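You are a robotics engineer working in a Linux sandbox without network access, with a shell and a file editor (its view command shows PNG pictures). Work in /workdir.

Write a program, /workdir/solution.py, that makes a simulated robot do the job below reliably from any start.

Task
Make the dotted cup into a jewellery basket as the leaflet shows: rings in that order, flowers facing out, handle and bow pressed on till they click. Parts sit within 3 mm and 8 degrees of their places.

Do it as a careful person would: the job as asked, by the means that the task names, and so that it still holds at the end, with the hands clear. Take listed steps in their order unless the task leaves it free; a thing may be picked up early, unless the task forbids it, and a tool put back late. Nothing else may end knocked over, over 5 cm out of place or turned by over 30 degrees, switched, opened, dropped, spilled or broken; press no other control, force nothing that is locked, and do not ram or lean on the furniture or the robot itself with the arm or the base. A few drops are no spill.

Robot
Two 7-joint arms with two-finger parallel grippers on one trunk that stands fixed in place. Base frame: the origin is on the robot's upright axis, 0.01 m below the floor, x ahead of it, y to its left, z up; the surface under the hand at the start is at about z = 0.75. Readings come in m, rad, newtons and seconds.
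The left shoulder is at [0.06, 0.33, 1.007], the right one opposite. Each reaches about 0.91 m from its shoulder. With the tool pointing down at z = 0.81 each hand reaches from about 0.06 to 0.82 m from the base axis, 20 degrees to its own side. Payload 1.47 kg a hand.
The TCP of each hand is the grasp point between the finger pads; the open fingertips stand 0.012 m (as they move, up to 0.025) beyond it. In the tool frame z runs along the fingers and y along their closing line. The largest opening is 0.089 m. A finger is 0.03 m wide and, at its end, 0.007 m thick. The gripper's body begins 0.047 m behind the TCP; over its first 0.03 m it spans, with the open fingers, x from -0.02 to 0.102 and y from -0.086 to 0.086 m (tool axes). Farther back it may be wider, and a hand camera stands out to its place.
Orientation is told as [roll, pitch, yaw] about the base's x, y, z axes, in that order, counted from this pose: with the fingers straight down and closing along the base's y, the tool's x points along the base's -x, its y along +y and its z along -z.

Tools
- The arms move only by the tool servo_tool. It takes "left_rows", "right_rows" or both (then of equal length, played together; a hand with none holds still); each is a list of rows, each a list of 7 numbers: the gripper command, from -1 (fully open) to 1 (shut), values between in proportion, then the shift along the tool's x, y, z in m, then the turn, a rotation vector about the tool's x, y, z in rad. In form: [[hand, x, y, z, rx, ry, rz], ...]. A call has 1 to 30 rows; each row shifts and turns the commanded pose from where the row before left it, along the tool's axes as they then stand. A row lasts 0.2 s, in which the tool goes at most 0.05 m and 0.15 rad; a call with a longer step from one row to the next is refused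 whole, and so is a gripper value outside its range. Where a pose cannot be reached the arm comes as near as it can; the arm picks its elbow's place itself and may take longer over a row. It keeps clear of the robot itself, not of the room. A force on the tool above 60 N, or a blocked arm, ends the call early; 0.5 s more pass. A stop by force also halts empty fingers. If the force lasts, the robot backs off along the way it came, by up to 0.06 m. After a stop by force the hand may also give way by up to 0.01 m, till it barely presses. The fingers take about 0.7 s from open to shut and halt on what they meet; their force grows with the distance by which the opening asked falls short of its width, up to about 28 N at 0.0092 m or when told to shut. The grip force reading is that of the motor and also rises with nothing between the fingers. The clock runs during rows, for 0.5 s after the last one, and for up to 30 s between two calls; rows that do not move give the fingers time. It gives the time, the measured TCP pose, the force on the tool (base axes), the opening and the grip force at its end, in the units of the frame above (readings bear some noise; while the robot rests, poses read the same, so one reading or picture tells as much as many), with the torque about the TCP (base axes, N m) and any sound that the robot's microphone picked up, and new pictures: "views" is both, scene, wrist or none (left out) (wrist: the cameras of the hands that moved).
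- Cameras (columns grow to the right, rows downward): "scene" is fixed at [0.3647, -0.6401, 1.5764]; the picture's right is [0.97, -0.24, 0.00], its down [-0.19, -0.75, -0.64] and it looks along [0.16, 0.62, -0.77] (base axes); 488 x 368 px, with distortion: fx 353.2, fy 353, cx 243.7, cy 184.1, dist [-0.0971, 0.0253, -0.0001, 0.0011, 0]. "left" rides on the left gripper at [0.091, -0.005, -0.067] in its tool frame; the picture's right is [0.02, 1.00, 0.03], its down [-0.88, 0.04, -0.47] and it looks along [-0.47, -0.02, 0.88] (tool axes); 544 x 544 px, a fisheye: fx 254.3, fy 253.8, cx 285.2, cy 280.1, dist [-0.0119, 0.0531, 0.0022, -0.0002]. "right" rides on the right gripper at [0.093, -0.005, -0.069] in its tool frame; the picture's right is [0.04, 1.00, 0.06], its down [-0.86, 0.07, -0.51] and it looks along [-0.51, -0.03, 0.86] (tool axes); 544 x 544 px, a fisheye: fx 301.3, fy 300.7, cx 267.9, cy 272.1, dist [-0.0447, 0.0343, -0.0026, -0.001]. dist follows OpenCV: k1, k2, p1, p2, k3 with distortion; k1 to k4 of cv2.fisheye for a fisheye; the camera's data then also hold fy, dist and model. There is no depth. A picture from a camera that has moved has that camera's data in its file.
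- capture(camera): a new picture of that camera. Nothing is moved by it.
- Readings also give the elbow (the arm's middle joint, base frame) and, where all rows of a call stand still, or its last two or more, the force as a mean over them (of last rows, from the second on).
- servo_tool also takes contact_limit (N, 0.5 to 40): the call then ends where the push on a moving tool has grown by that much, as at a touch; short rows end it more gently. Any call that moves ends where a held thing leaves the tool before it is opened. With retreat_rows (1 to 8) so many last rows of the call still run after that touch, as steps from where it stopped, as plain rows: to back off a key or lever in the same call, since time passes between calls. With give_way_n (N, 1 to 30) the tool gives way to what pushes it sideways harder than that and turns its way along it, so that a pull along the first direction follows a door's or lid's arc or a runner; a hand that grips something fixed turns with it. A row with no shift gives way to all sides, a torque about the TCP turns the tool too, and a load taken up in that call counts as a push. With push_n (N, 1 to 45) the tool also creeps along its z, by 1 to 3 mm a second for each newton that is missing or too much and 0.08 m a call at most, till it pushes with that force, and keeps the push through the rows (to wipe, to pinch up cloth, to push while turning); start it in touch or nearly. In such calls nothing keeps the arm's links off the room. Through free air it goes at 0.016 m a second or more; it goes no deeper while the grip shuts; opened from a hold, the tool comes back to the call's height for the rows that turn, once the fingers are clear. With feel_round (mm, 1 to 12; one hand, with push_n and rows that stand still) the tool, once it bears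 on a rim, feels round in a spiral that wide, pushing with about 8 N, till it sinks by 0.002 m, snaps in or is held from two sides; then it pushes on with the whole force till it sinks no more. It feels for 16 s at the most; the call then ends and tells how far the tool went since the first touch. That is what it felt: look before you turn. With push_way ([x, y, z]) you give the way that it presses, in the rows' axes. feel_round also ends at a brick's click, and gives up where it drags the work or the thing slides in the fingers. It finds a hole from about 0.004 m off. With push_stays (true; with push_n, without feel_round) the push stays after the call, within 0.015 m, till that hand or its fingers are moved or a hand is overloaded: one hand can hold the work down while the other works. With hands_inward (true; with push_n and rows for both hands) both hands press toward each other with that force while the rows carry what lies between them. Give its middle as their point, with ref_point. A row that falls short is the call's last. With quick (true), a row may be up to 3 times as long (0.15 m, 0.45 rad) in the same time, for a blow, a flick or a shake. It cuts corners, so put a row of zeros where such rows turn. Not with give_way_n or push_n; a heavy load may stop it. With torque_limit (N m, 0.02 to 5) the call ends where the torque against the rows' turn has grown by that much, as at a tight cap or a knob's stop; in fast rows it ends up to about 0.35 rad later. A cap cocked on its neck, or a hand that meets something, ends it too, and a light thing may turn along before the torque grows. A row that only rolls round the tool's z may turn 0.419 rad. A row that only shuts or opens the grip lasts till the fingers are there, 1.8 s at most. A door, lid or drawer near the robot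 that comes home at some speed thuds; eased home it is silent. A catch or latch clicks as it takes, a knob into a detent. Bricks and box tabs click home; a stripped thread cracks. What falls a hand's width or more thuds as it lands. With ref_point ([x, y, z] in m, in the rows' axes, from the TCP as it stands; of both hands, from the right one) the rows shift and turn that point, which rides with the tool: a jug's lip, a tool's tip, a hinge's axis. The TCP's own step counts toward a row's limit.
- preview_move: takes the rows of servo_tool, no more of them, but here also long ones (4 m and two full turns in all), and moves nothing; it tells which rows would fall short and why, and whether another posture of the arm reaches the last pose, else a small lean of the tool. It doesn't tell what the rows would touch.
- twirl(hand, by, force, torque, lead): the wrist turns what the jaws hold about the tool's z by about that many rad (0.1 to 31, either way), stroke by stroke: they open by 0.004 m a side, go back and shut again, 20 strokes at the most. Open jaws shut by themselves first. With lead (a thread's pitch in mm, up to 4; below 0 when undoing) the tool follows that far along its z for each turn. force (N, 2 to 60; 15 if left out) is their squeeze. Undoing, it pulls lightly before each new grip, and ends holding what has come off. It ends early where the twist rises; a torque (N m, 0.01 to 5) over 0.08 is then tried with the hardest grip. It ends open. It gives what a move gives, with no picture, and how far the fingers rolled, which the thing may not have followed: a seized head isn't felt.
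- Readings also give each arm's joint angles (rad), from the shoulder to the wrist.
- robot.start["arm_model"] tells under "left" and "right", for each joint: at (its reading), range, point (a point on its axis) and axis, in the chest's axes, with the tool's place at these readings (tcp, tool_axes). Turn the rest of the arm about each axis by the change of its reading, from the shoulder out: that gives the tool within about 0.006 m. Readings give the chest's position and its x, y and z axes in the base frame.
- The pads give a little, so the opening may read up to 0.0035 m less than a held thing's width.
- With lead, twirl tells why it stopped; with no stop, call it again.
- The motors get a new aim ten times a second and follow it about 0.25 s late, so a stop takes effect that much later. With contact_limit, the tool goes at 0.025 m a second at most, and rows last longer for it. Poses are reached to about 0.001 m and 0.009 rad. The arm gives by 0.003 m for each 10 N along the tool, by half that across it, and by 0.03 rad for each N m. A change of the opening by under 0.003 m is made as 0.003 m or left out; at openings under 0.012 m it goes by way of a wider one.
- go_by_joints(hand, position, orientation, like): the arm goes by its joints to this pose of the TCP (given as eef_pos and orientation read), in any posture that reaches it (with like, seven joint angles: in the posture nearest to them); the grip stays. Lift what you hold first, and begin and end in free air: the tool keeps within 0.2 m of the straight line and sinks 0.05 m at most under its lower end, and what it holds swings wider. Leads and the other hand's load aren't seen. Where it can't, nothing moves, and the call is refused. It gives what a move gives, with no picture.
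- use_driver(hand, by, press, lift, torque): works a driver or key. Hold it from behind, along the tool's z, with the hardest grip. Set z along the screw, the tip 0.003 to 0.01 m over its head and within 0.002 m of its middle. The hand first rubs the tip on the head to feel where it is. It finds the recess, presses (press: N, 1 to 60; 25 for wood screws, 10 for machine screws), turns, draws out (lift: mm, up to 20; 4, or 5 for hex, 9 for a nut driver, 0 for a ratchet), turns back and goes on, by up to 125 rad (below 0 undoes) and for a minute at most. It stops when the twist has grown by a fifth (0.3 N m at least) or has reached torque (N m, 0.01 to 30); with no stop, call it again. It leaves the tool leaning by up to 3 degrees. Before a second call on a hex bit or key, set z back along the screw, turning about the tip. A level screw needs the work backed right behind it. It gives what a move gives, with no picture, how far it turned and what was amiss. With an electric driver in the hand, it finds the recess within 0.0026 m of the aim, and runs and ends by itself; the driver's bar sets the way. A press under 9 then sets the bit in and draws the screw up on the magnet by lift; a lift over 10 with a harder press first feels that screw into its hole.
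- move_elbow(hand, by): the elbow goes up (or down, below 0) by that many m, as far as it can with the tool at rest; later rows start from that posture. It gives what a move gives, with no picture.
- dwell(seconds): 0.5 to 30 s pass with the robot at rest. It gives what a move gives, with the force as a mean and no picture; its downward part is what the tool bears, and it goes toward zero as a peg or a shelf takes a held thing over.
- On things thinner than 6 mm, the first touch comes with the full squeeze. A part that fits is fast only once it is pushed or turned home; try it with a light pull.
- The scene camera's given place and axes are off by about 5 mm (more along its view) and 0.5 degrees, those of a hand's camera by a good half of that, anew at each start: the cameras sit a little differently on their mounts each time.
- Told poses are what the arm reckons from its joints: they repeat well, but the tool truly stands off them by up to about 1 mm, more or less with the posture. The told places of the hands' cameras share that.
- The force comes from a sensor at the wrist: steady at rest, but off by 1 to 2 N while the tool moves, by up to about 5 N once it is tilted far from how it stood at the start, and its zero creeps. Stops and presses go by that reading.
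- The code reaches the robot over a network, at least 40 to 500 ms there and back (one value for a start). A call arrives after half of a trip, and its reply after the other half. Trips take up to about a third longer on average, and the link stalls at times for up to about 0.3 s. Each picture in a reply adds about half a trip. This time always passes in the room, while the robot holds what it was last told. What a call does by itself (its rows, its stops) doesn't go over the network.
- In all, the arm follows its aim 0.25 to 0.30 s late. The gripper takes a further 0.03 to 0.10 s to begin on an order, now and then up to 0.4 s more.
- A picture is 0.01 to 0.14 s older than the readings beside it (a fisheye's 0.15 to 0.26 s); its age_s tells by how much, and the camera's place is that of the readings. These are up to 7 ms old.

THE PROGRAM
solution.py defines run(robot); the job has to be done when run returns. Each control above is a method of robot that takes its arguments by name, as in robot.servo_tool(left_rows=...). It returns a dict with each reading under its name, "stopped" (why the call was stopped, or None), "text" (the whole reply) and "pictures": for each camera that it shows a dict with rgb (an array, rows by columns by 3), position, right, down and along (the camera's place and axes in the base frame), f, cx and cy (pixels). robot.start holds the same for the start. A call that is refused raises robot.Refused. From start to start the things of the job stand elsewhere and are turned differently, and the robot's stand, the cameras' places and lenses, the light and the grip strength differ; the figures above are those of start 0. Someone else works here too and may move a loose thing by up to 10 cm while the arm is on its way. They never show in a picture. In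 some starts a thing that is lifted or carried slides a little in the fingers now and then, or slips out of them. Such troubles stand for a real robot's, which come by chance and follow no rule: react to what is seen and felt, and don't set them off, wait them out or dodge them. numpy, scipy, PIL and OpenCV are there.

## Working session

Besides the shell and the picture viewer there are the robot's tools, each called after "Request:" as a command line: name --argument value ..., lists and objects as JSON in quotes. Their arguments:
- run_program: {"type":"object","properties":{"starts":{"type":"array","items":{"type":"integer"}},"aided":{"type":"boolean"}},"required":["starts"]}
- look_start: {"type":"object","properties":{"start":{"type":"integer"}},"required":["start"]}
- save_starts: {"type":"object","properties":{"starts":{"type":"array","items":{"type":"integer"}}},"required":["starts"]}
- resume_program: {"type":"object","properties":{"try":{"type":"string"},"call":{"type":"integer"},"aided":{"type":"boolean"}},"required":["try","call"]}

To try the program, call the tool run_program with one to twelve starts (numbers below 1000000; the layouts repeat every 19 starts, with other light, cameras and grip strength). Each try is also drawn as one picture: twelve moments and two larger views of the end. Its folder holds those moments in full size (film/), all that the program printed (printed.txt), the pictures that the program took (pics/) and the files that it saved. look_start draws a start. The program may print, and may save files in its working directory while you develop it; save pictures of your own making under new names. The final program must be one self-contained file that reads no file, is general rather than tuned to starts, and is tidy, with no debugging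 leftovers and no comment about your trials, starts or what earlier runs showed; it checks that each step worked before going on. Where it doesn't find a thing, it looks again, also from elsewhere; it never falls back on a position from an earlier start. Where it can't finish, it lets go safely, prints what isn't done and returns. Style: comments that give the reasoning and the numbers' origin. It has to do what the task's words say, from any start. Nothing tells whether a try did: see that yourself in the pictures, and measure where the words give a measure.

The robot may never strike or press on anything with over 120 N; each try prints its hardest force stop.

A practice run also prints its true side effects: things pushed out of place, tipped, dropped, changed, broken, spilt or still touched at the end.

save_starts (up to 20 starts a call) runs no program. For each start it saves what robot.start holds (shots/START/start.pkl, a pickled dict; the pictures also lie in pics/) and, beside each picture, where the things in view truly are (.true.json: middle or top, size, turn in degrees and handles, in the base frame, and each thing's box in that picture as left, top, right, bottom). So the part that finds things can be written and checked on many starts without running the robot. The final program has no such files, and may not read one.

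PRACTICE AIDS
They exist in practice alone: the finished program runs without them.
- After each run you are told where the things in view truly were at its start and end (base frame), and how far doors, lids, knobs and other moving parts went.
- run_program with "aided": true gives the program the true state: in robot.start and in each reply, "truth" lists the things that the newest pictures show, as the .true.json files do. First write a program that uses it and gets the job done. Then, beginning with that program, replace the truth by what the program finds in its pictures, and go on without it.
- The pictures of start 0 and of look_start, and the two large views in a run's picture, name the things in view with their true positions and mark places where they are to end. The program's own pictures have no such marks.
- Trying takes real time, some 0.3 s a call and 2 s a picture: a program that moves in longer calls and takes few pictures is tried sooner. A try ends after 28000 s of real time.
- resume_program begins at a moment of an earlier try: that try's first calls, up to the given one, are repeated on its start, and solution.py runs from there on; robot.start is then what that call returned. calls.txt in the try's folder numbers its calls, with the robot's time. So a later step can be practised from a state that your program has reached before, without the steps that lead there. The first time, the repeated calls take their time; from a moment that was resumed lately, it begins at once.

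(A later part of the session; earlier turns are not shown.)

View /workdir/runs/013_start4/film.png

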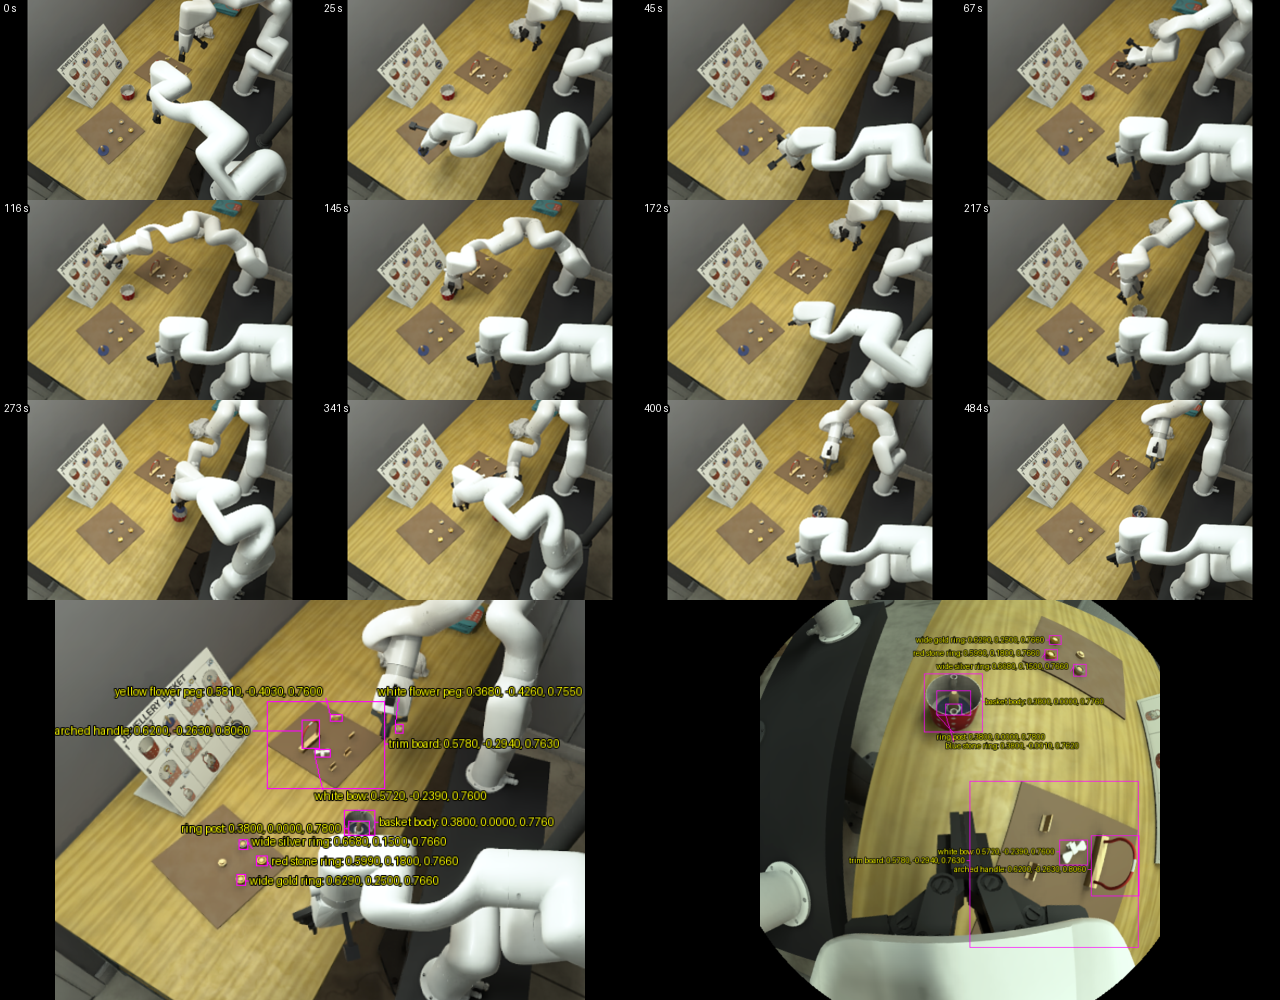

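```bash
cd /workdir && wc -l src/*.py dev/*.py && cat src/10_geometry.py src/20_models.py
```

```text
   222 src/10_geometry.py
   146 src/20_models.py
   194 src/30_vision.py
   182 src/40_finding.py
   351 src/50_arm.py
   181 src/60_bench.py
   161 src/70_handling.py
   152 src/80_job.py
   115 dev/base.py
    16 dev/c1.py
    29 dev/c2.py
    60 dev/c3.py
    11 dev/c4.py
    43 dev/c5.py
    64 dev/c6.py
    13 dev/calls.py
    49 dev/cam.py
    18 dev/e1.py
    23 dev/e2.py
    39 dev/e3.py
    61 dev/e4.py
    42 dev/e5.py
    49 dev/e6.py
    23 dev/e7.py
   129 dev/lib.py
    17 dev/mont.py
     9 dev/see.py
    36 dev/spy.py
    12 dev/t_kin.py
     9 dev/truths.py
  2456 total
import collections
import contextlib
import functools
import itertools

import cv2
import numpy as np
from scipy.spatial import ConvexHull, cKDTree
from scipy.spatial.transform import Rotation

MM, DEG = 1e-3, np.pi / 180
X, Y, Z = np.eye(3)


# ---------------------------------------------------------------- poses (4 x 4 matrices)

def unit(v):
    v = np.asarray(v, float)
    return v / (np.linalg.norm(v, axis=-1, keepdims=True) + 1e-12)


def rigid(axes, place=(0, 0, 0)):
    pose = np.eye(4)
    pose[:3, :3], pose[:3, 3] = axes, place
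    return pose


def shift(by):
    return rigid(np.eye(3), by)


def turn(rotvec):
    return rigid(cv2.Rodrigues(np.asarray(rotvec, float))[0])


def inverse(pose):
    return rigid(pose[:3, :3].T, -pose[:3, 3] @ pose[:3, :3])


def carry(pose, points):
    return np.asarray(points) @ pose[:3, :3].T + pose[:3, 3]


def rotvec(pose):
    return Rotation.from_matrix(pose[:3, :3]).as_rotvec()


def frame(z, x, place=(0, 0, 0)):
    """The pose with this z axis whose x axis comes nearest to the given one."""
    z = unit(z)
    y = unit(np.cross(z, x))
    return rigid(np.array([np.cross(y, z), y, z]).T, place)


def apart(a, b):
    """Distance and angle between two poses."""
    cosine = (np.trace(a[:3, :3].T @ b[:3, :3]) - 1) / 2
    return np.linalg.norm(a[:3, 3] - b[:3, 3]), np.arccos(np.clip(cosine, -1, 1))


def heading(v):
    return np.arctan2(v[1], v[0])


def wrap(angle, period=2 * np.pi):
    return (angle + period / 2) % period - period / 2


# ---------------------------------------------------------------- shapes

# For each colour, a mix of log red, green and blue that is higher on it than on what is around.
TINGES = dict(white=(-0.6, 0, 1), black=(-1, 0, 0), red=(1, -1, 0), blue=(-1, 0, 1),
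              yellow=(0, 1, -1), paper=(0, 0, 1))


def box(x, y, z):
    """Corners of a box; each extent is (low, high), or one number for -n to n."""
    spans = [(-s, s) if np.isscalar(s) else s for s in (x, y, z)]
    return np.array(list(itertools.product(*spans)), float)


def circle(radius, z, at=(0, 0), count=24):
    a = np.arange(count) * 2 * np.pi / count
    return np.c_[at[0] + radius * np.cos(a), at[1] + radius * np.sin(a), np.full(count, z)]


def lathe(*profile, at=(0, 0), count=24):
    """Corners of a turned piece, from (radius, height) pairs."""
    return np.vstack([circle(r, z, at, count) for r, z in profile])


def spread(a, b, gap):
    """Middles of pieces no longer than gap along the segments a-b, and each one's segment."""
    counts = np.ceil(np.linalg.norm(b - a, axis=1) / gap - 1e-9).astype(int)
    which = np.repeat(np.arange(len(a)), counts)
    along = (np.concatenate([np.arange(n) for n in counts]) + 0.5)[:, None]
    steps = (b - a)[which] / counts[which, None]
    return a[which] + along * steps, steps, which


class Piece:
    """A convex piece, given by its corners in mm. One that isn't drawn only hides and blocks."""

    def __init__(self, corners, colour='', drawn=True):
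        self.corners, self.colour, self.drawn = corners * MM, colour, drawn
        self.hull = ConvexHull(self.corners)
        self.planes = np.unique(self.hull.equations.round(6), axis=0)

    def bare(self, rows, pieces):
        """Leaves out the points that are buried in other pieces, or on a seam within one colour."""
        for other in pieces:
            if other is not self and other.drawn:
                outside = (rows[:, 0] @ other.planes[:, :3].T + other.planes[:, 3]).max(1)
                rows = rows[outside > (0.02 if other.colour == self.colour else -0.02) * MM]
        return rows

    def edges(self, gap):
        """Bits of edge: middle, extent, the normals of the two faces, the way out, the tinge."""
        hull, normals = self.hull, self.hull.equations[:, :3]
        face, side = np.nonzero(hull.neighbors > np.arange(len(normals))[:, None])
        one, other = normals[face], normals[hull.neighbors[face, side]]
        real = (one * other).sum(1) < 0.9999
        ends = [self.corners[hull.simplices[face, (side + k) % 3]][real] for k in (1, 2)]
        points, steps, which = spread(*ends, gap)
        one, other = one[real][which], other[real][which]
        tinge = np.broadcast_to(TINGES.get(self.colour, 0), points.shape)
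        return np.stack([points, steps, one, other, one + other, tinge], 1)

    def skin(self, gap):
        """Points strewn over the faces, with their normals."""
        a, b, c = self.corners[self.hull.simplices].transpose(1, 0, 2)
        area = np.cumsum(np.linalg.norm(np.cross(b - a, c - a), axis=1)) / 2
        k = np.arange(int(area[-1] / gap ** 2) + 1) + 0.5
        face = np.searchsorted(area, k / len(k) * area[-1])
        u, v = np.sqrt(k * 0.7549 % 1)[:, None], (k * 0.5698 % 1)[:, None]  # an even sequence
        points = a[face] * (1 - u) + b[face] * u * (1 - v) + c[face] * u * v
        return np.stack([points, self.hull.equations[face, :3]], 1)


def brim(radius, z, colour, hole, at=(0, 0), count=24):
    """The edge of a level round face, or of a hole in one, in the form of Piece.edges."""
    points = circle(radius, z, at, count) * MM
    out = circle(1, 0, count=count)
    fields = (points, np.cross(Z, out) * radius * MM * 2 * np.pi / count, Z, 0,
              -out if hole else out, TINGES.get(colour, 0))
    return np.stack([np.broadcast_to(field, points.shape) for field in fields], 1)


class Shape:
    """A union of convex pieces: what the cameras look for and the planner keeps clear of."""

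    def __init__(self, pieces, marks=(), gap=1.5 * MM):
        self.pieces, self.planes = pieces, np.vstack([p.planes for p in pieces])
        self.starts = np.cumsum([0] + [len(p.planes) for p in pieces[:-1]])
        self.corners = np.vstack([p.corners for p in pieces])
        self.middle = (self.corners.min(0) + self.corners.max(0)) / 2
        self.radius = np.linalg.norm(self.corners - self.middle, axis=1).max()
        edges, skin, colours = list(marks), [], []
        for piece in pieces:
            if piece.drawn:
                edges.append(piece.bare(piece.edges(gap), pieces))
            skin.append(piece.bare(piece.skin(gap if piece.drawn else 2 * gap), pieces))
            colours += [piece.colour] * len(skin[-1])
        self.edges, self.skin, self.colours = np.vstack(edges), np.vstack(skin), np.array(colours)
        # Faces that meet at under 50 degrees are facets of a round surface: no line shows there.
        self.sharp = (self.edges[:, 2] * self.edges[:, 3]).sum(1) < np.cos(50 * DEG)
        self.cloud = np.vstack([self.corners, self.skin[::3, 0]])

    def distance(self, points):
        """Roughly (never too much) how far the points lie from the nearest piece."""
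        heights = points @ self.planes[:, :3].T + self.planes[:, 3]
        return np.maximum.reduceat(heights, self.starts, 1).min(1)

    def hides(self, points, eye, margin):
        """Which of the lines from the points to the eye pass through a piece grown by margin."""
        planes = self.planes.astype(np.float32)
        heights = points.astype(np.float32) @ planes[:, :3].T + (planes[:, 3] - np.float32(margin))
        climb = (eye - points).astype(np.float32) @ planes[:, :3].T
        crossing = -heights / np.where(climb == 0, np.float32(1e-12), climb)
        enter = np.maximum.reduceat(np.where(climb < 0, crossing, 0), self.starts, 1)
        leave = np.minimum.reduceat(np.where(climb >= 0, crossing, 1), self.starts, 1)
        return (np.maximum(enter, 0) < np.minimum(leave, 1)).any(1)


class Body:
    """A shape of some size at some pose in the base frame."""

    def __init__(self, shape, pose, size=1.0, name=''):
        self.shape, self.pose, self.size, self.name = shape, pose, size, name
        self.match = 0.0  # how well it agreed with the pictures in which it was found

    def at(self, pose):
        return Body(self.shape, pose, self.size, self.name)

    def outward(self, points):
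        return carry(self.pose, np.asarray(points) * self.size)

    def inward(self, points):
        return carry(inverse(self.pose), points) / self.size

    @property
    def middle(self):
        return self.outward(self.shape.middle)

    @property
    def radius(self):
        return self.shape.radius * self.size

    @property
    def bottom(self):
        return self.outward(self.shape.corners)[:, 2].min()

    def distance(self, points):
        return self.shape.distance(self.inward(points)) * self.size

    def hides(self, points, eye, margin):
        rays, middle = unit(points - eye), self.middle - eye
        near = middle @ middle - (rays @ middle) ** 2 < (self.radius + 2 * MM) ** 2
        hidden = np.zeros(len(points), bool)
        if near.any():
            hidden[near] = self.shape.hides(self.inward(points[near]), self.inward(eye), margin)
        return hidden


# ---------------------------------------------------------------- the things, in mm
# Measured in close-up pictures. The whole kit shares one size factor near 1, which is read off
# the cup. Every part has z up as it sits in the finished basket, and x along the handle.

CUP_HEIGHT, CUP_RADIUS, CUP_FOOT, CUP_WALL, CUP_FLOOR = 50.8, 39.0, 34.2, 1.2, 2.0
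SOCKET_AT, SOCKET_RADIUS, SOCKET_BORE = 32.45, 5.15, 3.7
POST_HEIGHT, POST_RADIUS, DISC_HEIGHT, DISC_RADIUS = 48.0, 7.0, 4.0, 26.8
RING_HEIGHT, RING_RADIUS, RING_BORE = 6.0, 11.2, 8.8
PEG_LENGTH, PEG_SLOT = 32.0, 16.2
ROD_RADIUS, HANDLE_HEIGHT = 2.35, 88.1
BOARD_HEIGHT, STUD_HEIGHT = 5.0, 13.0
# Fixed on the two boards: studs for the rings on one; the handle's block and three fins on the other.
STUDS = [(0, -10), (70, -10), (0, -80), (70, -80)]
BLOCK, FINS = (-40, 30), [(60, -50), (0, -80), (-70, -80)]
SHEET = shift(Z * 4) @ turn(-X * 30 * DEG)  # the leaflet leans back
# Where on the sheet steps 3 to 6 each show their ring in a small box.
ICONS = [(90.5, 0, 262), (191, 0, 262), (-111.5, 0, 174.3), (-10.5, 0, 174.3)]


def cup_shape():
    outside = np.array([[CUP_FOOT, 0], [CUP_RADIUS, CUP_HEIGHT]])
    wall = lathe(*outside, *outside - (CUP_WALL, 0)).reshape(4, 24, 3)
    pieces = [Piece(wall[:, [k - 1, k]].reshape(-1, 3), drawn=False) for k in range(24)]
    pieces.append(Piece(lathe((CUP_FOOT - 0.5, 0), (CUP_FOOT - 0.5, CUP_FLOOR)), drawn=False))
    # The red outside gives the outline, all but the rim, whose top is white.
    outline = Piece(lathe(*outside, count=72), 'red').edges(3 * MM)
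    marks = [outline[outline[:, 0, 2] < (CUP_HEIGHT - 0.1) * MM],
             brim(CUP_RADIUS, CUP_HEIGHT, 'white', False, count=72),
             brim(CUP_RADIUS - CUP_WALL, CUP_HEIGHT, 'white', True, count=72)]
    for at in ((-SOCKET_AT, 0), (SOCKET_AT, 0)):
        pieces.append(Piece(lathe((3.5, 25), (SOCKET_RADIUS, CUP_HEIGHT), at=at, count=8), drawn=False))
        marks += [brim(SOCKET_RADIUS, CUP_HEIGHT, 'white', False, at, 16),
                  brim(SOCKET_BORE, CUP_HEIGHT, 'white', True, at, 16)]
    return Shape(pieces, marks, 3 * MM)


def post_shape():
    disc = lathe((DISC_RADIUS, 0), (DISC_RADIUS, DISC_HEIGHT), count=48)
    stem = lathe((POST_RADIUS, DISC_HEIGHT), (POST_RADIUS, 40), (3.5, POST_HEIGHT))
    return Shape([Piece(disc, 'blue'), Piece(stem, 'wood')], gap=2 * MM)


def ring_shape():
    band = lathe((RING_RADIUS, 0), (RING_RADIUS, RING_HEIGHT), count=32)
    return Shape([Piece(band)], [brim(RING_BORE, RING_HEIGHT, '', True, count=32)], 2.3 * MM)


def slab(discs, back, front, bevel=0.0, count=12):
    """Corners of a plate in the x-z plane that spans the discs (x, z, radius)."""
    layers = [lathe((r - bevel, back), (r, back + bevel), (r, front - bevel), (r - bevel, front),
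                    at=(x, z), count=count) for x, z, r in discs]
    return np.vstack(layers)[:, [0, 2, 1]]


def prongs(half_width, gap, mouth, outside, lead, length, colour):
    """The two sides of a slot that opens downward; gap, mouth and outside are half widths."""
    one = np.vstack([box(half_width, (gap, outside), (lead, length)),
                     box(half_width, (mouth, outside), (0, lead))])
    return [Piece(one * (1, side, 1), colour) for side in (-1, 1)]


def peg_shape(colour):
    """The origin is in the mouth of the slot, and the flower faces along y."""
    petals = [slab([(x, z, 4.2)], 3.8, 6.6) for x, z, _ in circle(6.9, 0, (0, 14.2), 6)]
    return Shape([Piece(box(3.85, 3.7, (PEG_SLOT, PEG_LENGTH)), 'wood'),
                  *prongs(4.05, 1.4, 3.2, 3.8, 3, PEG_SLOT, 'wood'),
                  *[Piece(petal, colour) for petal in petals],
                  Piece(slab([(0, 14.2, 3.3)], 3.8, 7.6), drawn=False)], gap=1.4 * MM)


def handle_shape():
    """The origin lies between the tips of the legs; the middle two lengths are the white band."""
    half = np.array([(SOCKET_AT, 0, 1), (SOCKET_AT, 0, 29), (33.3, 0, 34), (34.7, 0, 40),
                     (35.8, 0, 46), (35.9, 0, 52), (34.5, 0, 60), (31.7, 0, 67.5), (27.9, 0, 74.6),
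                     (22.5, 0, 80.8), (15.5, 0, 85.2), (7.7, 0, 87.3), (0, 0, HANDLE_HEIGHT)])
    line = np.vstack([half, half[-2::-1] * (-1, 1, 1)])
    ways = unit(np.diff(line, axis=0))
    ways = np.vstack([ways[:1], ways[1:] + ways[:-1], ways[-1:]])
    hoops = [carry(frame(way, Y, at), circle(ROD_RADIUS, 0, count=12)) for at, way in zip(line, ways)]
    return Shape([Piece(np.vstack(pair), 'white' if np.vstack(pair)[:, 2].mean() > 87 else 'red')
                  for pair in zip(hoops, hoops[1:])], gap=2.5 * MM)


def bow_shape():
    """The origin is in the mouth of the clip."""
    wing = slab([(18.4, 18.5, 4.5), (18.4, 10.5, 4.5), (2, 14.5, 1.9)], -4.05, 4.05, 1, 16)
    knot = slab([(x, z, 2) for x in (-3, 3) for z in (10, 16.3)], -5.2, 5.2, 1.2, 16)
    return Shape([Piece(corners, 'white') for corners in (wing, wing * (-1, 1, 1), knot)]
                 + prongs(5.05, 2.85, 4.15, 5.55, 4.3, 8, 'white'), gap=1.4 * MM)


def board_shape(*fittings):
    plate = Piece(box(120, 130, (0, BOARD_HEIGHT)), 'board')
    return Shape([plate] + [Piece(corners + (*at, BOARD_HEIGHT), 'wood')
                            for corners, places in fittings for at in places], gap=3 * MM)


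def leaflet_shape():
    """The origin is under the middle of the sheet's lower edge; y points away from the reader."""
    across, up = np.meshgrid(np.linspace(-210, 210, 9), np.linspace(2, 302, 7))
    sheet = carry(SHEET, [(u, v, w) for u, w in zip(across.flat, up.flat) for v in (0, 0.3)])
    stand = np.vstack([sheet + (0, 1, -1), box(210, (1, 193), (0, 1))])
    return Shape([Piece(sheet), Piece(stand * (0.99, 1, 0.99), drawn=False)], gap=10 * MM)


def fingertip(opening):
    """How far the fingertips stand beyond the TCP; the fingers swing on links of 55 mm."""
    return np.sqrt((55 * MM) ** 2 - (opening / 2 - 8.94 * MM) ** 2) - 30.04 * MM


def rounded(half, y, z, radius):
    """A plate across x and z whose two far corners are rounded."""
    arc = [(half - radius + radius * np.cos(a), z[1] - radius + radius * np.sin(a))
           for a in np.linspace(0, np.pi / 2, 4)] + [(half, z[0])]
    return np.array([(side * u, level, v) for u, v in arc for side in (-1, 1) for level in y])


@functools.lru_cache(None)
def hand_shape(opening_mm):
    """The gripper in its tool frame. Only pads, plates and bosses are exact enough to be drawn."""
    finger = [(rounded(14.6, (0, 1.5), (-38.2, -0.8), 2.7), True),
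              (rounded(16.7, (1.5, 6.45), (-39, 0), 4.5), True),
              (rounded(9, (6.45, 13.1), (-41, -9.7), 4), True),
              (np.vstack([box(17.5, (4, 17), (-53, -39.5)), box(14, (20, 32), (-68, -55))]), False),
              (box(14, (20, 63 - 0.24 * opening_mm), (-85, -55)), False)]
    place = (0, 0.503 * opening_mm, fingertip(opening_mm * MM) / MM)
    pieces = [Piece((corners + place) * (1, side, 1), 'black', drawn)
              for corners, drawn in finger for side in (-1, 1)]
    housing = np.vstack([box(25, 50, (-48, -47)), box(38, 53, (-150, -110))])
    plug, camera = box((-55, 0), 18, (-127, -88)), box((74, 112), 19, (-106, -80))
    return Shape(pieces + [Piece(c, drawn=False) for c in (housing, plug, camera)], gap=3 * MM)


CUP, POST, HANDLE, BOW, LEAFLET = 'cup', 'ring post', 'handle', 'bow', 'leaflet'
WHITE_PEG, YELLOW_PEG = PEGS = 'white flower peg', 'yellow flower peg'
RINGS = 'gold ring', 'silver ring', 'red stone ring', 'blue stone ring'
RING_BOARD, TRIM_BOARD = BOARDS = 'ring board', 'trim board'
SHAPES = {CUP: cup_shape(), POST: post_shape(), HANDLE: handle_shape(), BOW: bow_shape(),
          WHITE_PEG: peg_shape('white'), YELLOW_PEG: peg_shape('yellow'),
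          **dict.fromkeys(RINGS, ring_shape()), LEAFLET: leaflet_shape(),
          RING_BOARD: board_shape((lathe((RING_RADIUS, 0), (RING_RADIUS, 8)), STUDS),
                                  (lathe((6, 8), (6, 13)), STUDS)),
          TRIM_BOARD: board_shape((box(42, 8, (0, 16)), [BLOCK]), (box(12, 2.2, (0, 15.7)), FINS[:1]),
                                  (box(12, 6, (0, 3.6)), FINS[1:]), (box(12, 1, (3.6, 21.7)), FINS[1:]))}
```

```bash
cd /workdir && cat src/50_arm.py
```

```text
# ---------------------------------------------------------------- the arms

class Setback(Exception):
    """A step went wrong in a way that a fresh look and another go may mend."""


# Link offsets and joint ranges, from the arm model with all joints turned back to zero.
UPPER_ARM, FOREARM, WRIST = np.array([(0.0525, 0, 0.293), (-0.0775, 0, 0.3425), (-0.076, 0, 0.247)])
JOINT_RANGES = np.array([(-3.05, 3.05), (-2.02, 2.06), (-3.05, 3.05), (-0.05, 3.16),
                         (-3.05, 3.05), (-1.66, 3.11), (-3.05, 3.05)])
WIDEST = 0.0888
FINGERS_DOWN = rigid(np.diag([-1.0, 1.0, -1.0]))  # the pose from which orientations are told
FAR_ENOUGH = 0.03
# Where each camera looks the table over from: x, y to its own side, z, and the tool's outward tilt.
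STATIONS = [(0.66, 0.35, 1.05, 28), (0.66, 0.12, 1.05, 25), (0.5, 0.12, 1.15, 65),
            (0.52, 0.14, 1.05, 32), (0.52, 0.4, 1.05, 32)]


def clearance(a, b):
    """The gap between two bodies, as far as it matters."""
    small, large = sorted((a, b), key=lambda body: body.radius)
    if (np.linalg.norm(a.middle - b.middle) - a.radius - b.radius > FAR_ENOUGH
            or large.distance(small.middle[None])[0] - small.radius > FAR_ENOUGH):
        return FAR_ENOUGH
    gap = large.distance(small.outward(small.shape.cloud)).min()
    if not -2 * MM < gap < 8 * MM:
        return gap
    edges = np.vstack([large.shape.corners, large.shape.edges[:, 0]])
    return min(gap, small.distance(large.outward(edges)).min())


class Arm:
    """One arm: its kinematics, its moves among the known things, and its camera."""

    def __init__(self, bench, name):
        self.bench, self.name, self.side = bench, name, 1 if name == 'left' else -1
        self.shoulder = np.array([0.06, 0.33 * self.side, 1.007])
        self.senses = np.array([-self.side, 1] * 4)[:7]
        self.aim, self.command = self.tool, np.clip(1 - 2 * self.opening / WIDEST, -1, 1)
        # The held body, the tool's pose in its frame, and the opening at which the fingers hold it.
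        self.held, self.grasp, self.width = None, None, 0.0
        # The camera's told pose on the hand, and how far its true pose is found to be from that.
        self.bracket = inverse(self.tool) @ View(bench.readings['pictures'][name]).pose
        self.fix, self.finger_views = np.eye(4), []

    @property
    def other(self):
        return next(arm for arm in self.bench.arms if arm is not self)

    def reading(self, what):
        return np.array(self.bench.readings[f'{self.name}_{what}'], float)

    @property
    def tool(self):
        axes = Rotation.from_euler('xyz', self.reading('orientation')).as_matrix()
        return rigid(axes, self.reading('eef_pos')) @ FINGERS_DOWN

    @property
    def joints(self):
        return self.reading('joint angles')

    @property
    def opening(self):
        return float(self.reading('gripper_width'))

    def hand(self, tool=None, opening=None):
        shape = hand_shape(round((self.opening if opening is None else opening) / MM * 2.5) / 2.5)
        return Body(shape, self.tool if tool is None else tool)

    def load(self, tool=None):
        """What the hand holds, where it is with the tool at that pose."""
        tool = self.tool if tool is None else tool
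        return [self.held.at(tool @ inverse(self.grasp))] if self.held else []

    # -- kinematics

    def forward(self, joints):
        """The tool's pose, and balls (x, y, z, radius) that enclose the arm down to the flange."""
        q = joints * self.senses
        upper = shift(self.shoulder) @ turn(Z * q[0]) @ turn(Y * q[1]) @ turn(Z * q[2])
        fore = upper @ shift(UPPER_ARM) @ turn(Y * q[3])
        wrist = fore @ shift(FOREARM) @ turn(Z * q[4]) @ turn(Y * q[5])
        centres = np.vstack([carry(upper, [UPPER_ARM / 2, UPPER_ARM]),
                             carry(fore, [FOREARM - Z * back for back in (0.26, 0.17, 0.09, 0)]),
                             carry(wrist, [WRIST - Z * back for back in (0.28, 0.23, 0.18)])])
        radii = [0.08, 0.09, 0.07, 0.06, 0.06, 0.075, 0.055, 0.055, 0.05]
        return wrist @ shift(WRIST) @ turn(Z * (q[6] + np.pi)), np.c_[centres, radii]

    def postures(self, tool, spare=0.12):
        """The elbow-up postures with joint 3 at zero that reach this pose, the nearest first.

        Once joint 7 is chosen, the wrist's place and so joints 1, 2 and 4 follow. The right
        choices are those that leave the axis of joint 6 square to the forearm.
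        """
        upper, fore = np.linalg.norm(UPPER_ARM), np.linalg.norm(FOREARM)
        x, y, z, place = tool[:3].T

        def given(q7):
            cos, sin = np.cos(q7)[:, None], np.sin(q7)[:, None]
            x6, y6 = sin * y - cos * x, -sin * x - cos * y
            span = place - WRIST[0] * x6 - WRIST[2] * z - self.shoulder
            length, q1 = np.linalg.norm(span, axis=1), heading(span.T)
            pitch = np.arccos(span[:, 2] / length)
            up, down = (np.arccos(np.clip((a * a + length ** 2 - b * b) / (2 * a * length), -1, 1))
                        for a, b in ((upper, fore), (fore, upper)))
            q2 = pitch - up - np.arctan2(UPPER_ARM[0], UPPER_ARM[2])
            slope = (pitch + down - np.arctan2(FOREARM[0], FOREARM[2]))[:, None]
            out = unit(span * (1, 1, 0))
            x4, z4 = np.cos(slope) * out - np.sin(slope) * Z, np.sin(slope) * out + np.cos(slope) * Z
            y4 = out[:, [1, 0, 2]] * (-1, 1, 0)
            q5 = np.arctan2(-(y6 * x4).sum(1), (y6 * y4).sum(1))
            q6 = np.arctan2(-(x6 * z4).sum(1), z4 @ z)
            joints = np.c_[q1, q2, 0 * q1, slope[:, 0] - q2, q5, q6, q7] * self.senses
            return (y6 * z4).sum(1), joints, length

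        grid = np.linspace(-np.pi, np.pi, 121)
        skew = given(grid)[0]
        k = np.nonzero((skew[:-1] > 0) != (skew[1:] > 0))[0]
        _, joints, length = given(grid[k] + (grid[1] - grid[0]) * skew[k] / (skew[k] - skew[k + 1]))
        good = ((joints > JOINT_RANGES[:, 0] + spare) & (joints < JOINT_RANGES[:, 1] - spare)).all(1)
        good &= (0.24 < length) & (length < upper + fore - 0.05 * spare)  # not folded, not stretched
        return sorted(joints[good], key=self.effort)

    def effort(self, joints):
        return np.abs(joints - self.joints) @ (1, 1, 1, 1, 0.7, 0.7, 0.3)

    def strain(self, joints):
        """Grows toward the ends of the joints' ranges, and with a twisted wrist."""
        low, high = JOINT_RANGES.T
        return (((2 * joints - low - high) / (high - low)) ** 4).sum() + 0.2 * abs(joints[4])

    def follows(self, joints, tools):
        """Whether the arm passes smoothly from this posture through these nearby poses."""
        for tool in tools:
            near = [q for q in self.postures(tool, 0.06) if np.abs(q - joints).max() < 0.45]
            if not near:
                return False
            joints = near[0]
        return True

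    # -- room to move

    def hand_room(self, tool, things, opening=None, loaded=True):
        movers = [self.hand(tool, opening)] + (self.load(tool) if loaded else [])
        return min([body.bottom - self.bench.table for body in movers]
                   + [clearance(body, thing) for body in movers for thing in things])

    def arm_room(self, joints, things):
        """The links keep 2 cm more from everything than the hand: the arm picks its own elbow."""
        balls = self.forward(joints)[1]
        heights = [balls[:, 2] - self.bench.table, np.hypot(*balls[:, :2].T) - 0.12]  # the trunk
        gaps = heights + [thing.distance(balls[:, :3]) for thing in things if thing.radius > 0.04]
        return (np.array(gaps) - balls[:, 3]).min() - 0.02

    def room_to_other(self, joints):
        other = self.other
        (tool, balls), (_, others) = self.forward(joints), other.forward(other.joints)
        hand, other_hand = self.hand(tool), other.hand()
        between = np.linalg.norm(balls[:, None, :3] - others[:, :3], axis=2)
        links = min((between - balls[:, 3:] - others[:, 3]).min(),
                    (hand.distance(others[:, :3]) - others[:, 3]).min(),
                    (other_hand.distance(balls[:, :3]) - balls[:, 3]).min())
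        return min([links - 0.02] + [clearance(a, b) - 0.005 for a in [hand] + self.load(tool)
                                     for b in [other_hand] + other.load()])

    def room(self, joints):
        things = self.bench.standing()
        return min(self.hand_room(self.forward(joints)[0], things), self.arm_room(joints, things),
                   self.room_to_other(joints))

    def route(self, goal):
        """Postures to pass on the way to this one: as low as will do, so that a slip does no harm."""
        def raised(joints, by):
            tool = self.forward(joints)[0]
            inward = unit((self.shoulder - tool[:3, 3]) * (1, 1, 0))
            near = [q for back in (0, 0.5) for q in self.postures(shift((Z + back * inward) * by) @ tool)
                    if np.abs(q - joints).max() < 0.4 + 4 * by]
            return near[:1]

        @functools.lru_cache(None)
        def free(a, b):
            a, b = np.array(a), np.array(b)
            sweep = np.abs(b - a) @ (0.6, 0.6, 0.4, 0.4, 0.25, 0.25, 0.1)  # m a rad, at the hand
            shares = np.linspace(0, 1, int(sweep / 0.025) + 3)[1:]
            for share in sorted(shares, key=lambda s: s * 7 % 1):
                joints = a + share * (b - a)
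                place = self.forward(joints)[0][:3, 3]
                need = min([0.02] + [room - 2 * MM + 0.1 * np.linalg.norm(place - end)
                                     for room, end in ends])
                if self.room(joints) < need:
                    return False
            return True

        start = self.joints
        ends = [(min(self.room(q), 0.012), self.forward(q)[0][:3, 3]) for q in (start, goal)]
        ways = [[]]
        for by in (0.03, 0.06, 0.1, 0.16, 0.24):
            up, down = raised(start, by), raised(goal, by)
            ways += [up, down, up + down]
        ways += [way[:1] + self.postures(self.home)[:1] + way[1:] for way in ways if len(way) == 2]
        for way in ways:
            stops = [tuple(q) for q in [start, *way, goal]]
            if all(free(a, b) for a, b in zip(stops, stops[1:])):
                return way + [goal]
        return None

    # -- moves

    @property
    def home(self):
        return shift([0.33, 0.36 * self.side, 1.0]) @ turn(Z * -self.side) @ FINGERS_DOWN

    def go_by_joints(self, joints):
        tool = self.forward(joints)[0]
        angles = Rotation.from_matrix((tool @ FINGERS_DOWN)[:3, :3]).as_euler('xyz')
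        reply = self.bench.call('go_by_joints', hand=self.name, position=tool[:3, 3].tolist(),
                                orientation=angles.tolist(), like=joints.tolist())
        self.aim = tool
        if reply['stopped'] or apart(self.tool, tool)[0] > 0.01:
            self.aim = self.tool
            raise Setback(f'the {self.name} arm did not get through')

    def travel(self, goal):
        """Goes to this posture if there is a free way, in legs short enough to keep to it."""
        way = self.route(goal)
        for a, b in zip([self.joints] + (way or []), way or []):
            legs = int(np.ceil((np.abs(b - a) / (0.8, 0.8, 0.8, 0.8, 1, 1, 2.5)).max() + 1e-6))
            for share in np.arange(1, legs + 1) / legs:
                self.go_by_joints(a + share * (b - a))
        return way is not None

    def go(self, tool, then=()):
        """Goes to this pose, in a posture from which the poses in then can follow."""
        postures = [q for q in self.postures(tool) if self.follows(q, then)
                    and self.arm_room(q, self.bench.standing()) > 0]
        if any(self.room_to_other(q) > 0.015 and self.travel(q) for q in postures):
            return
        if postures:
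            self.other.park()
        if not any(self.travel(q) for q in postures):
            raise Setback(f'there is no free way for the {self.name} arm')

    def park(self):
        if apart(self.tool, self.home)[0] > 0.01:
            any(self.travel(q) for q in self.postures(self.home))
        self.open_up()

    def line(self, goal, step=0.012, **options):
        """Moves straight, by so much a row of 0.2 s; gives how far short of the goal it was stopped."""
        distance, angle = apart(self.aim, goal)  # rows count from the last aim, not from the reading
        count = int(max(distance / step, angle / 0.06)) + 1
        by, spin = (goal - self.aim)[:3, 3] / count, rotvec(inverse(self.aim) @ goal) / count
        rows = [[self.command, *by @ (self.aim @ turn(spin * k))[:3, :3], *spin] for k in range(count)]
        for batch in np.array_split(rows, (count + 29) // 30):
            reply = self.bench.call('servo_tool', **{f'{self.name}_rows': batch.tolist()}, **options)
            if reply['stopped'] or 'out of reach' in reply['text']:
                self.aim = self.tool
                return apart(self.tool, goal)[0]
        self.aim = goal
        return 0.0

    def rise(self, by):
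        return self.line(shift(Z * by) @ self.aim)

    def jaws(self, opening, steps=1):
        last, self.command = self.command, np.clip(1 - 2 * opening / WIDEST, -1, 1)
        rows = np.zeros((steps, 7))
        rows[:, 0] = np.linspace(last, self.command, steps + 1)[1:]
        self.bench.call('servo_tool', **{f'{self.name}_rows': rows.tolist()})

    def open_up(self):
        """Gets the empty fingers out of the camera's way."""
        if not self.held and self.command > -1 and self.hand_room(self.tool, self.bench.standing(), WIDEST) > 5 * MM:
            self.jaws(WIDEST)

    # -- the camera

    def view(self):
        """A picture, once the arm has settled: it is up to 0.26 s older than its readings."""
        self.bench.settle()
        picture = self.bench.robot.capture(camera=self.name)['pictures'][self.name]
        return View(picture, self.fix, [self.hand(), self.other.hand()])

    def fit_mount(self, views, loose, play, **options):
        before = views[0].pose
        shares = fit(views, loose, mount=play, **options)
        self.fix = self.fix @ inverse(before) @ views[0].pose
        return shares[0]

    def sight_fingers(self):
        """The camera sits some mm off its told place; the hand's own fingers show by how much."""
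        views = self.finger_views = [self.view()]
        self.fit_mount(views, {}, leeway(5 * MM, 0), slack=0, reaches=(14, 12, 10, 8, 6, 4, 3, 2))
        for opening in (0.05, 0.02):
            self.jaws(opening)
            views.append(self.view())
        self.fit_mount(views, {}, leeway(5 * MM, 0.05 * DEG), slack=0)
        self.jaws(WIDEST)

    def tour(self, offset):
        """Pictures of this arm's half of the table."""
        views = []
        for x, y, z, tilt in STATIONS:
            pose = turn(-Y * tilt * DEG) @ turn(Z * np.pi) @ FINGERS_DOWN
            with contextlib.suppress(Setback):
                self.go(shift(offset + (x, y * self.side, z) - (pose @ self.bracket)[:3, 3]) @ pose)
                if not self.finger_views:
                    self.sight_fingers()
                views.append(self.view())
        self.park()
        return views

    def close_ups(self, body, *outlooks):
        """Pictures of the body; an outlook is (degrees round from this arm's side, off the vertical)."""
        views, back = [], heading(self.shoulder - body.middle)
        self.open_up()
        if np.linalg.norm(self.other.tool[:3, 3] - body.middle) < 0.35:
            self.other.park()
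        for around, off in outlooks:
            sides = [carry(turn(Z * (back + (around + more) * DEG)) @ turn(Y * lean * DEG), Z)
                     for lean in (off, 25) for more in (0, 30, -30, 60, -60)]
            if self.look_at(body, sides, (0.15, 0.19)):
                views.append(self.view())
        if not views:
            raise Setback(f'the {self.name} hand gets no view of the {body.name}')
        return views

    def look_at(self, body, sides, distances, shun=()):
        """Takes the camera to where it sees the body well, from the first of the sides if it can."""
        things, offers = self.bench.standing() + list(shun), []
        aims = [(5, 0), (25, 0), (10, -22), (10, 22)]  # degrees above and beside the picture's middle
        for (rank, side), distance, roll, (up, aside) in itertools.product(
                enumerate(unit(sides)), distances, range(0, 360, 30), aims):
            camera = frame(-side, (0.6, 0.8, 0), body.middle + side * distance)
            camera = camera @ turn(Z * roll * DEG) @ turn((-up * DEG, aside * DEG, 0))
            tool = camera @ inverse(self.bracket @ self.fix)
            height = tool[2, 3] - self.bench.table
            if tool[2, 2] < -0.2 and height > 0.04:
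                cost = 0.8 * rank + 40 * distance + bool(aside) + 40 * max(0.09 - height, 0)
                offers += [(cost + self.effort(q), q, tool, camera[:3, 3]) for q in self.postures(tool)]
        points = body.outward(body.shape.cloud[::len(body.shape.cloud) // 40 + 1])
        tries = 0
        for _, joints, tool, eye in sorted(offers, key=lambda offer: offer[0]):
            if (tries < 6 and self.hand(tool).hides(points, eye, 0).mean() < 0.1
                    and self.hand_room(tool, things) > 0.015 and self.room(joints) > 0.015):
                tries += 1
                if self.travel(joints):
                    return True
        return False
```

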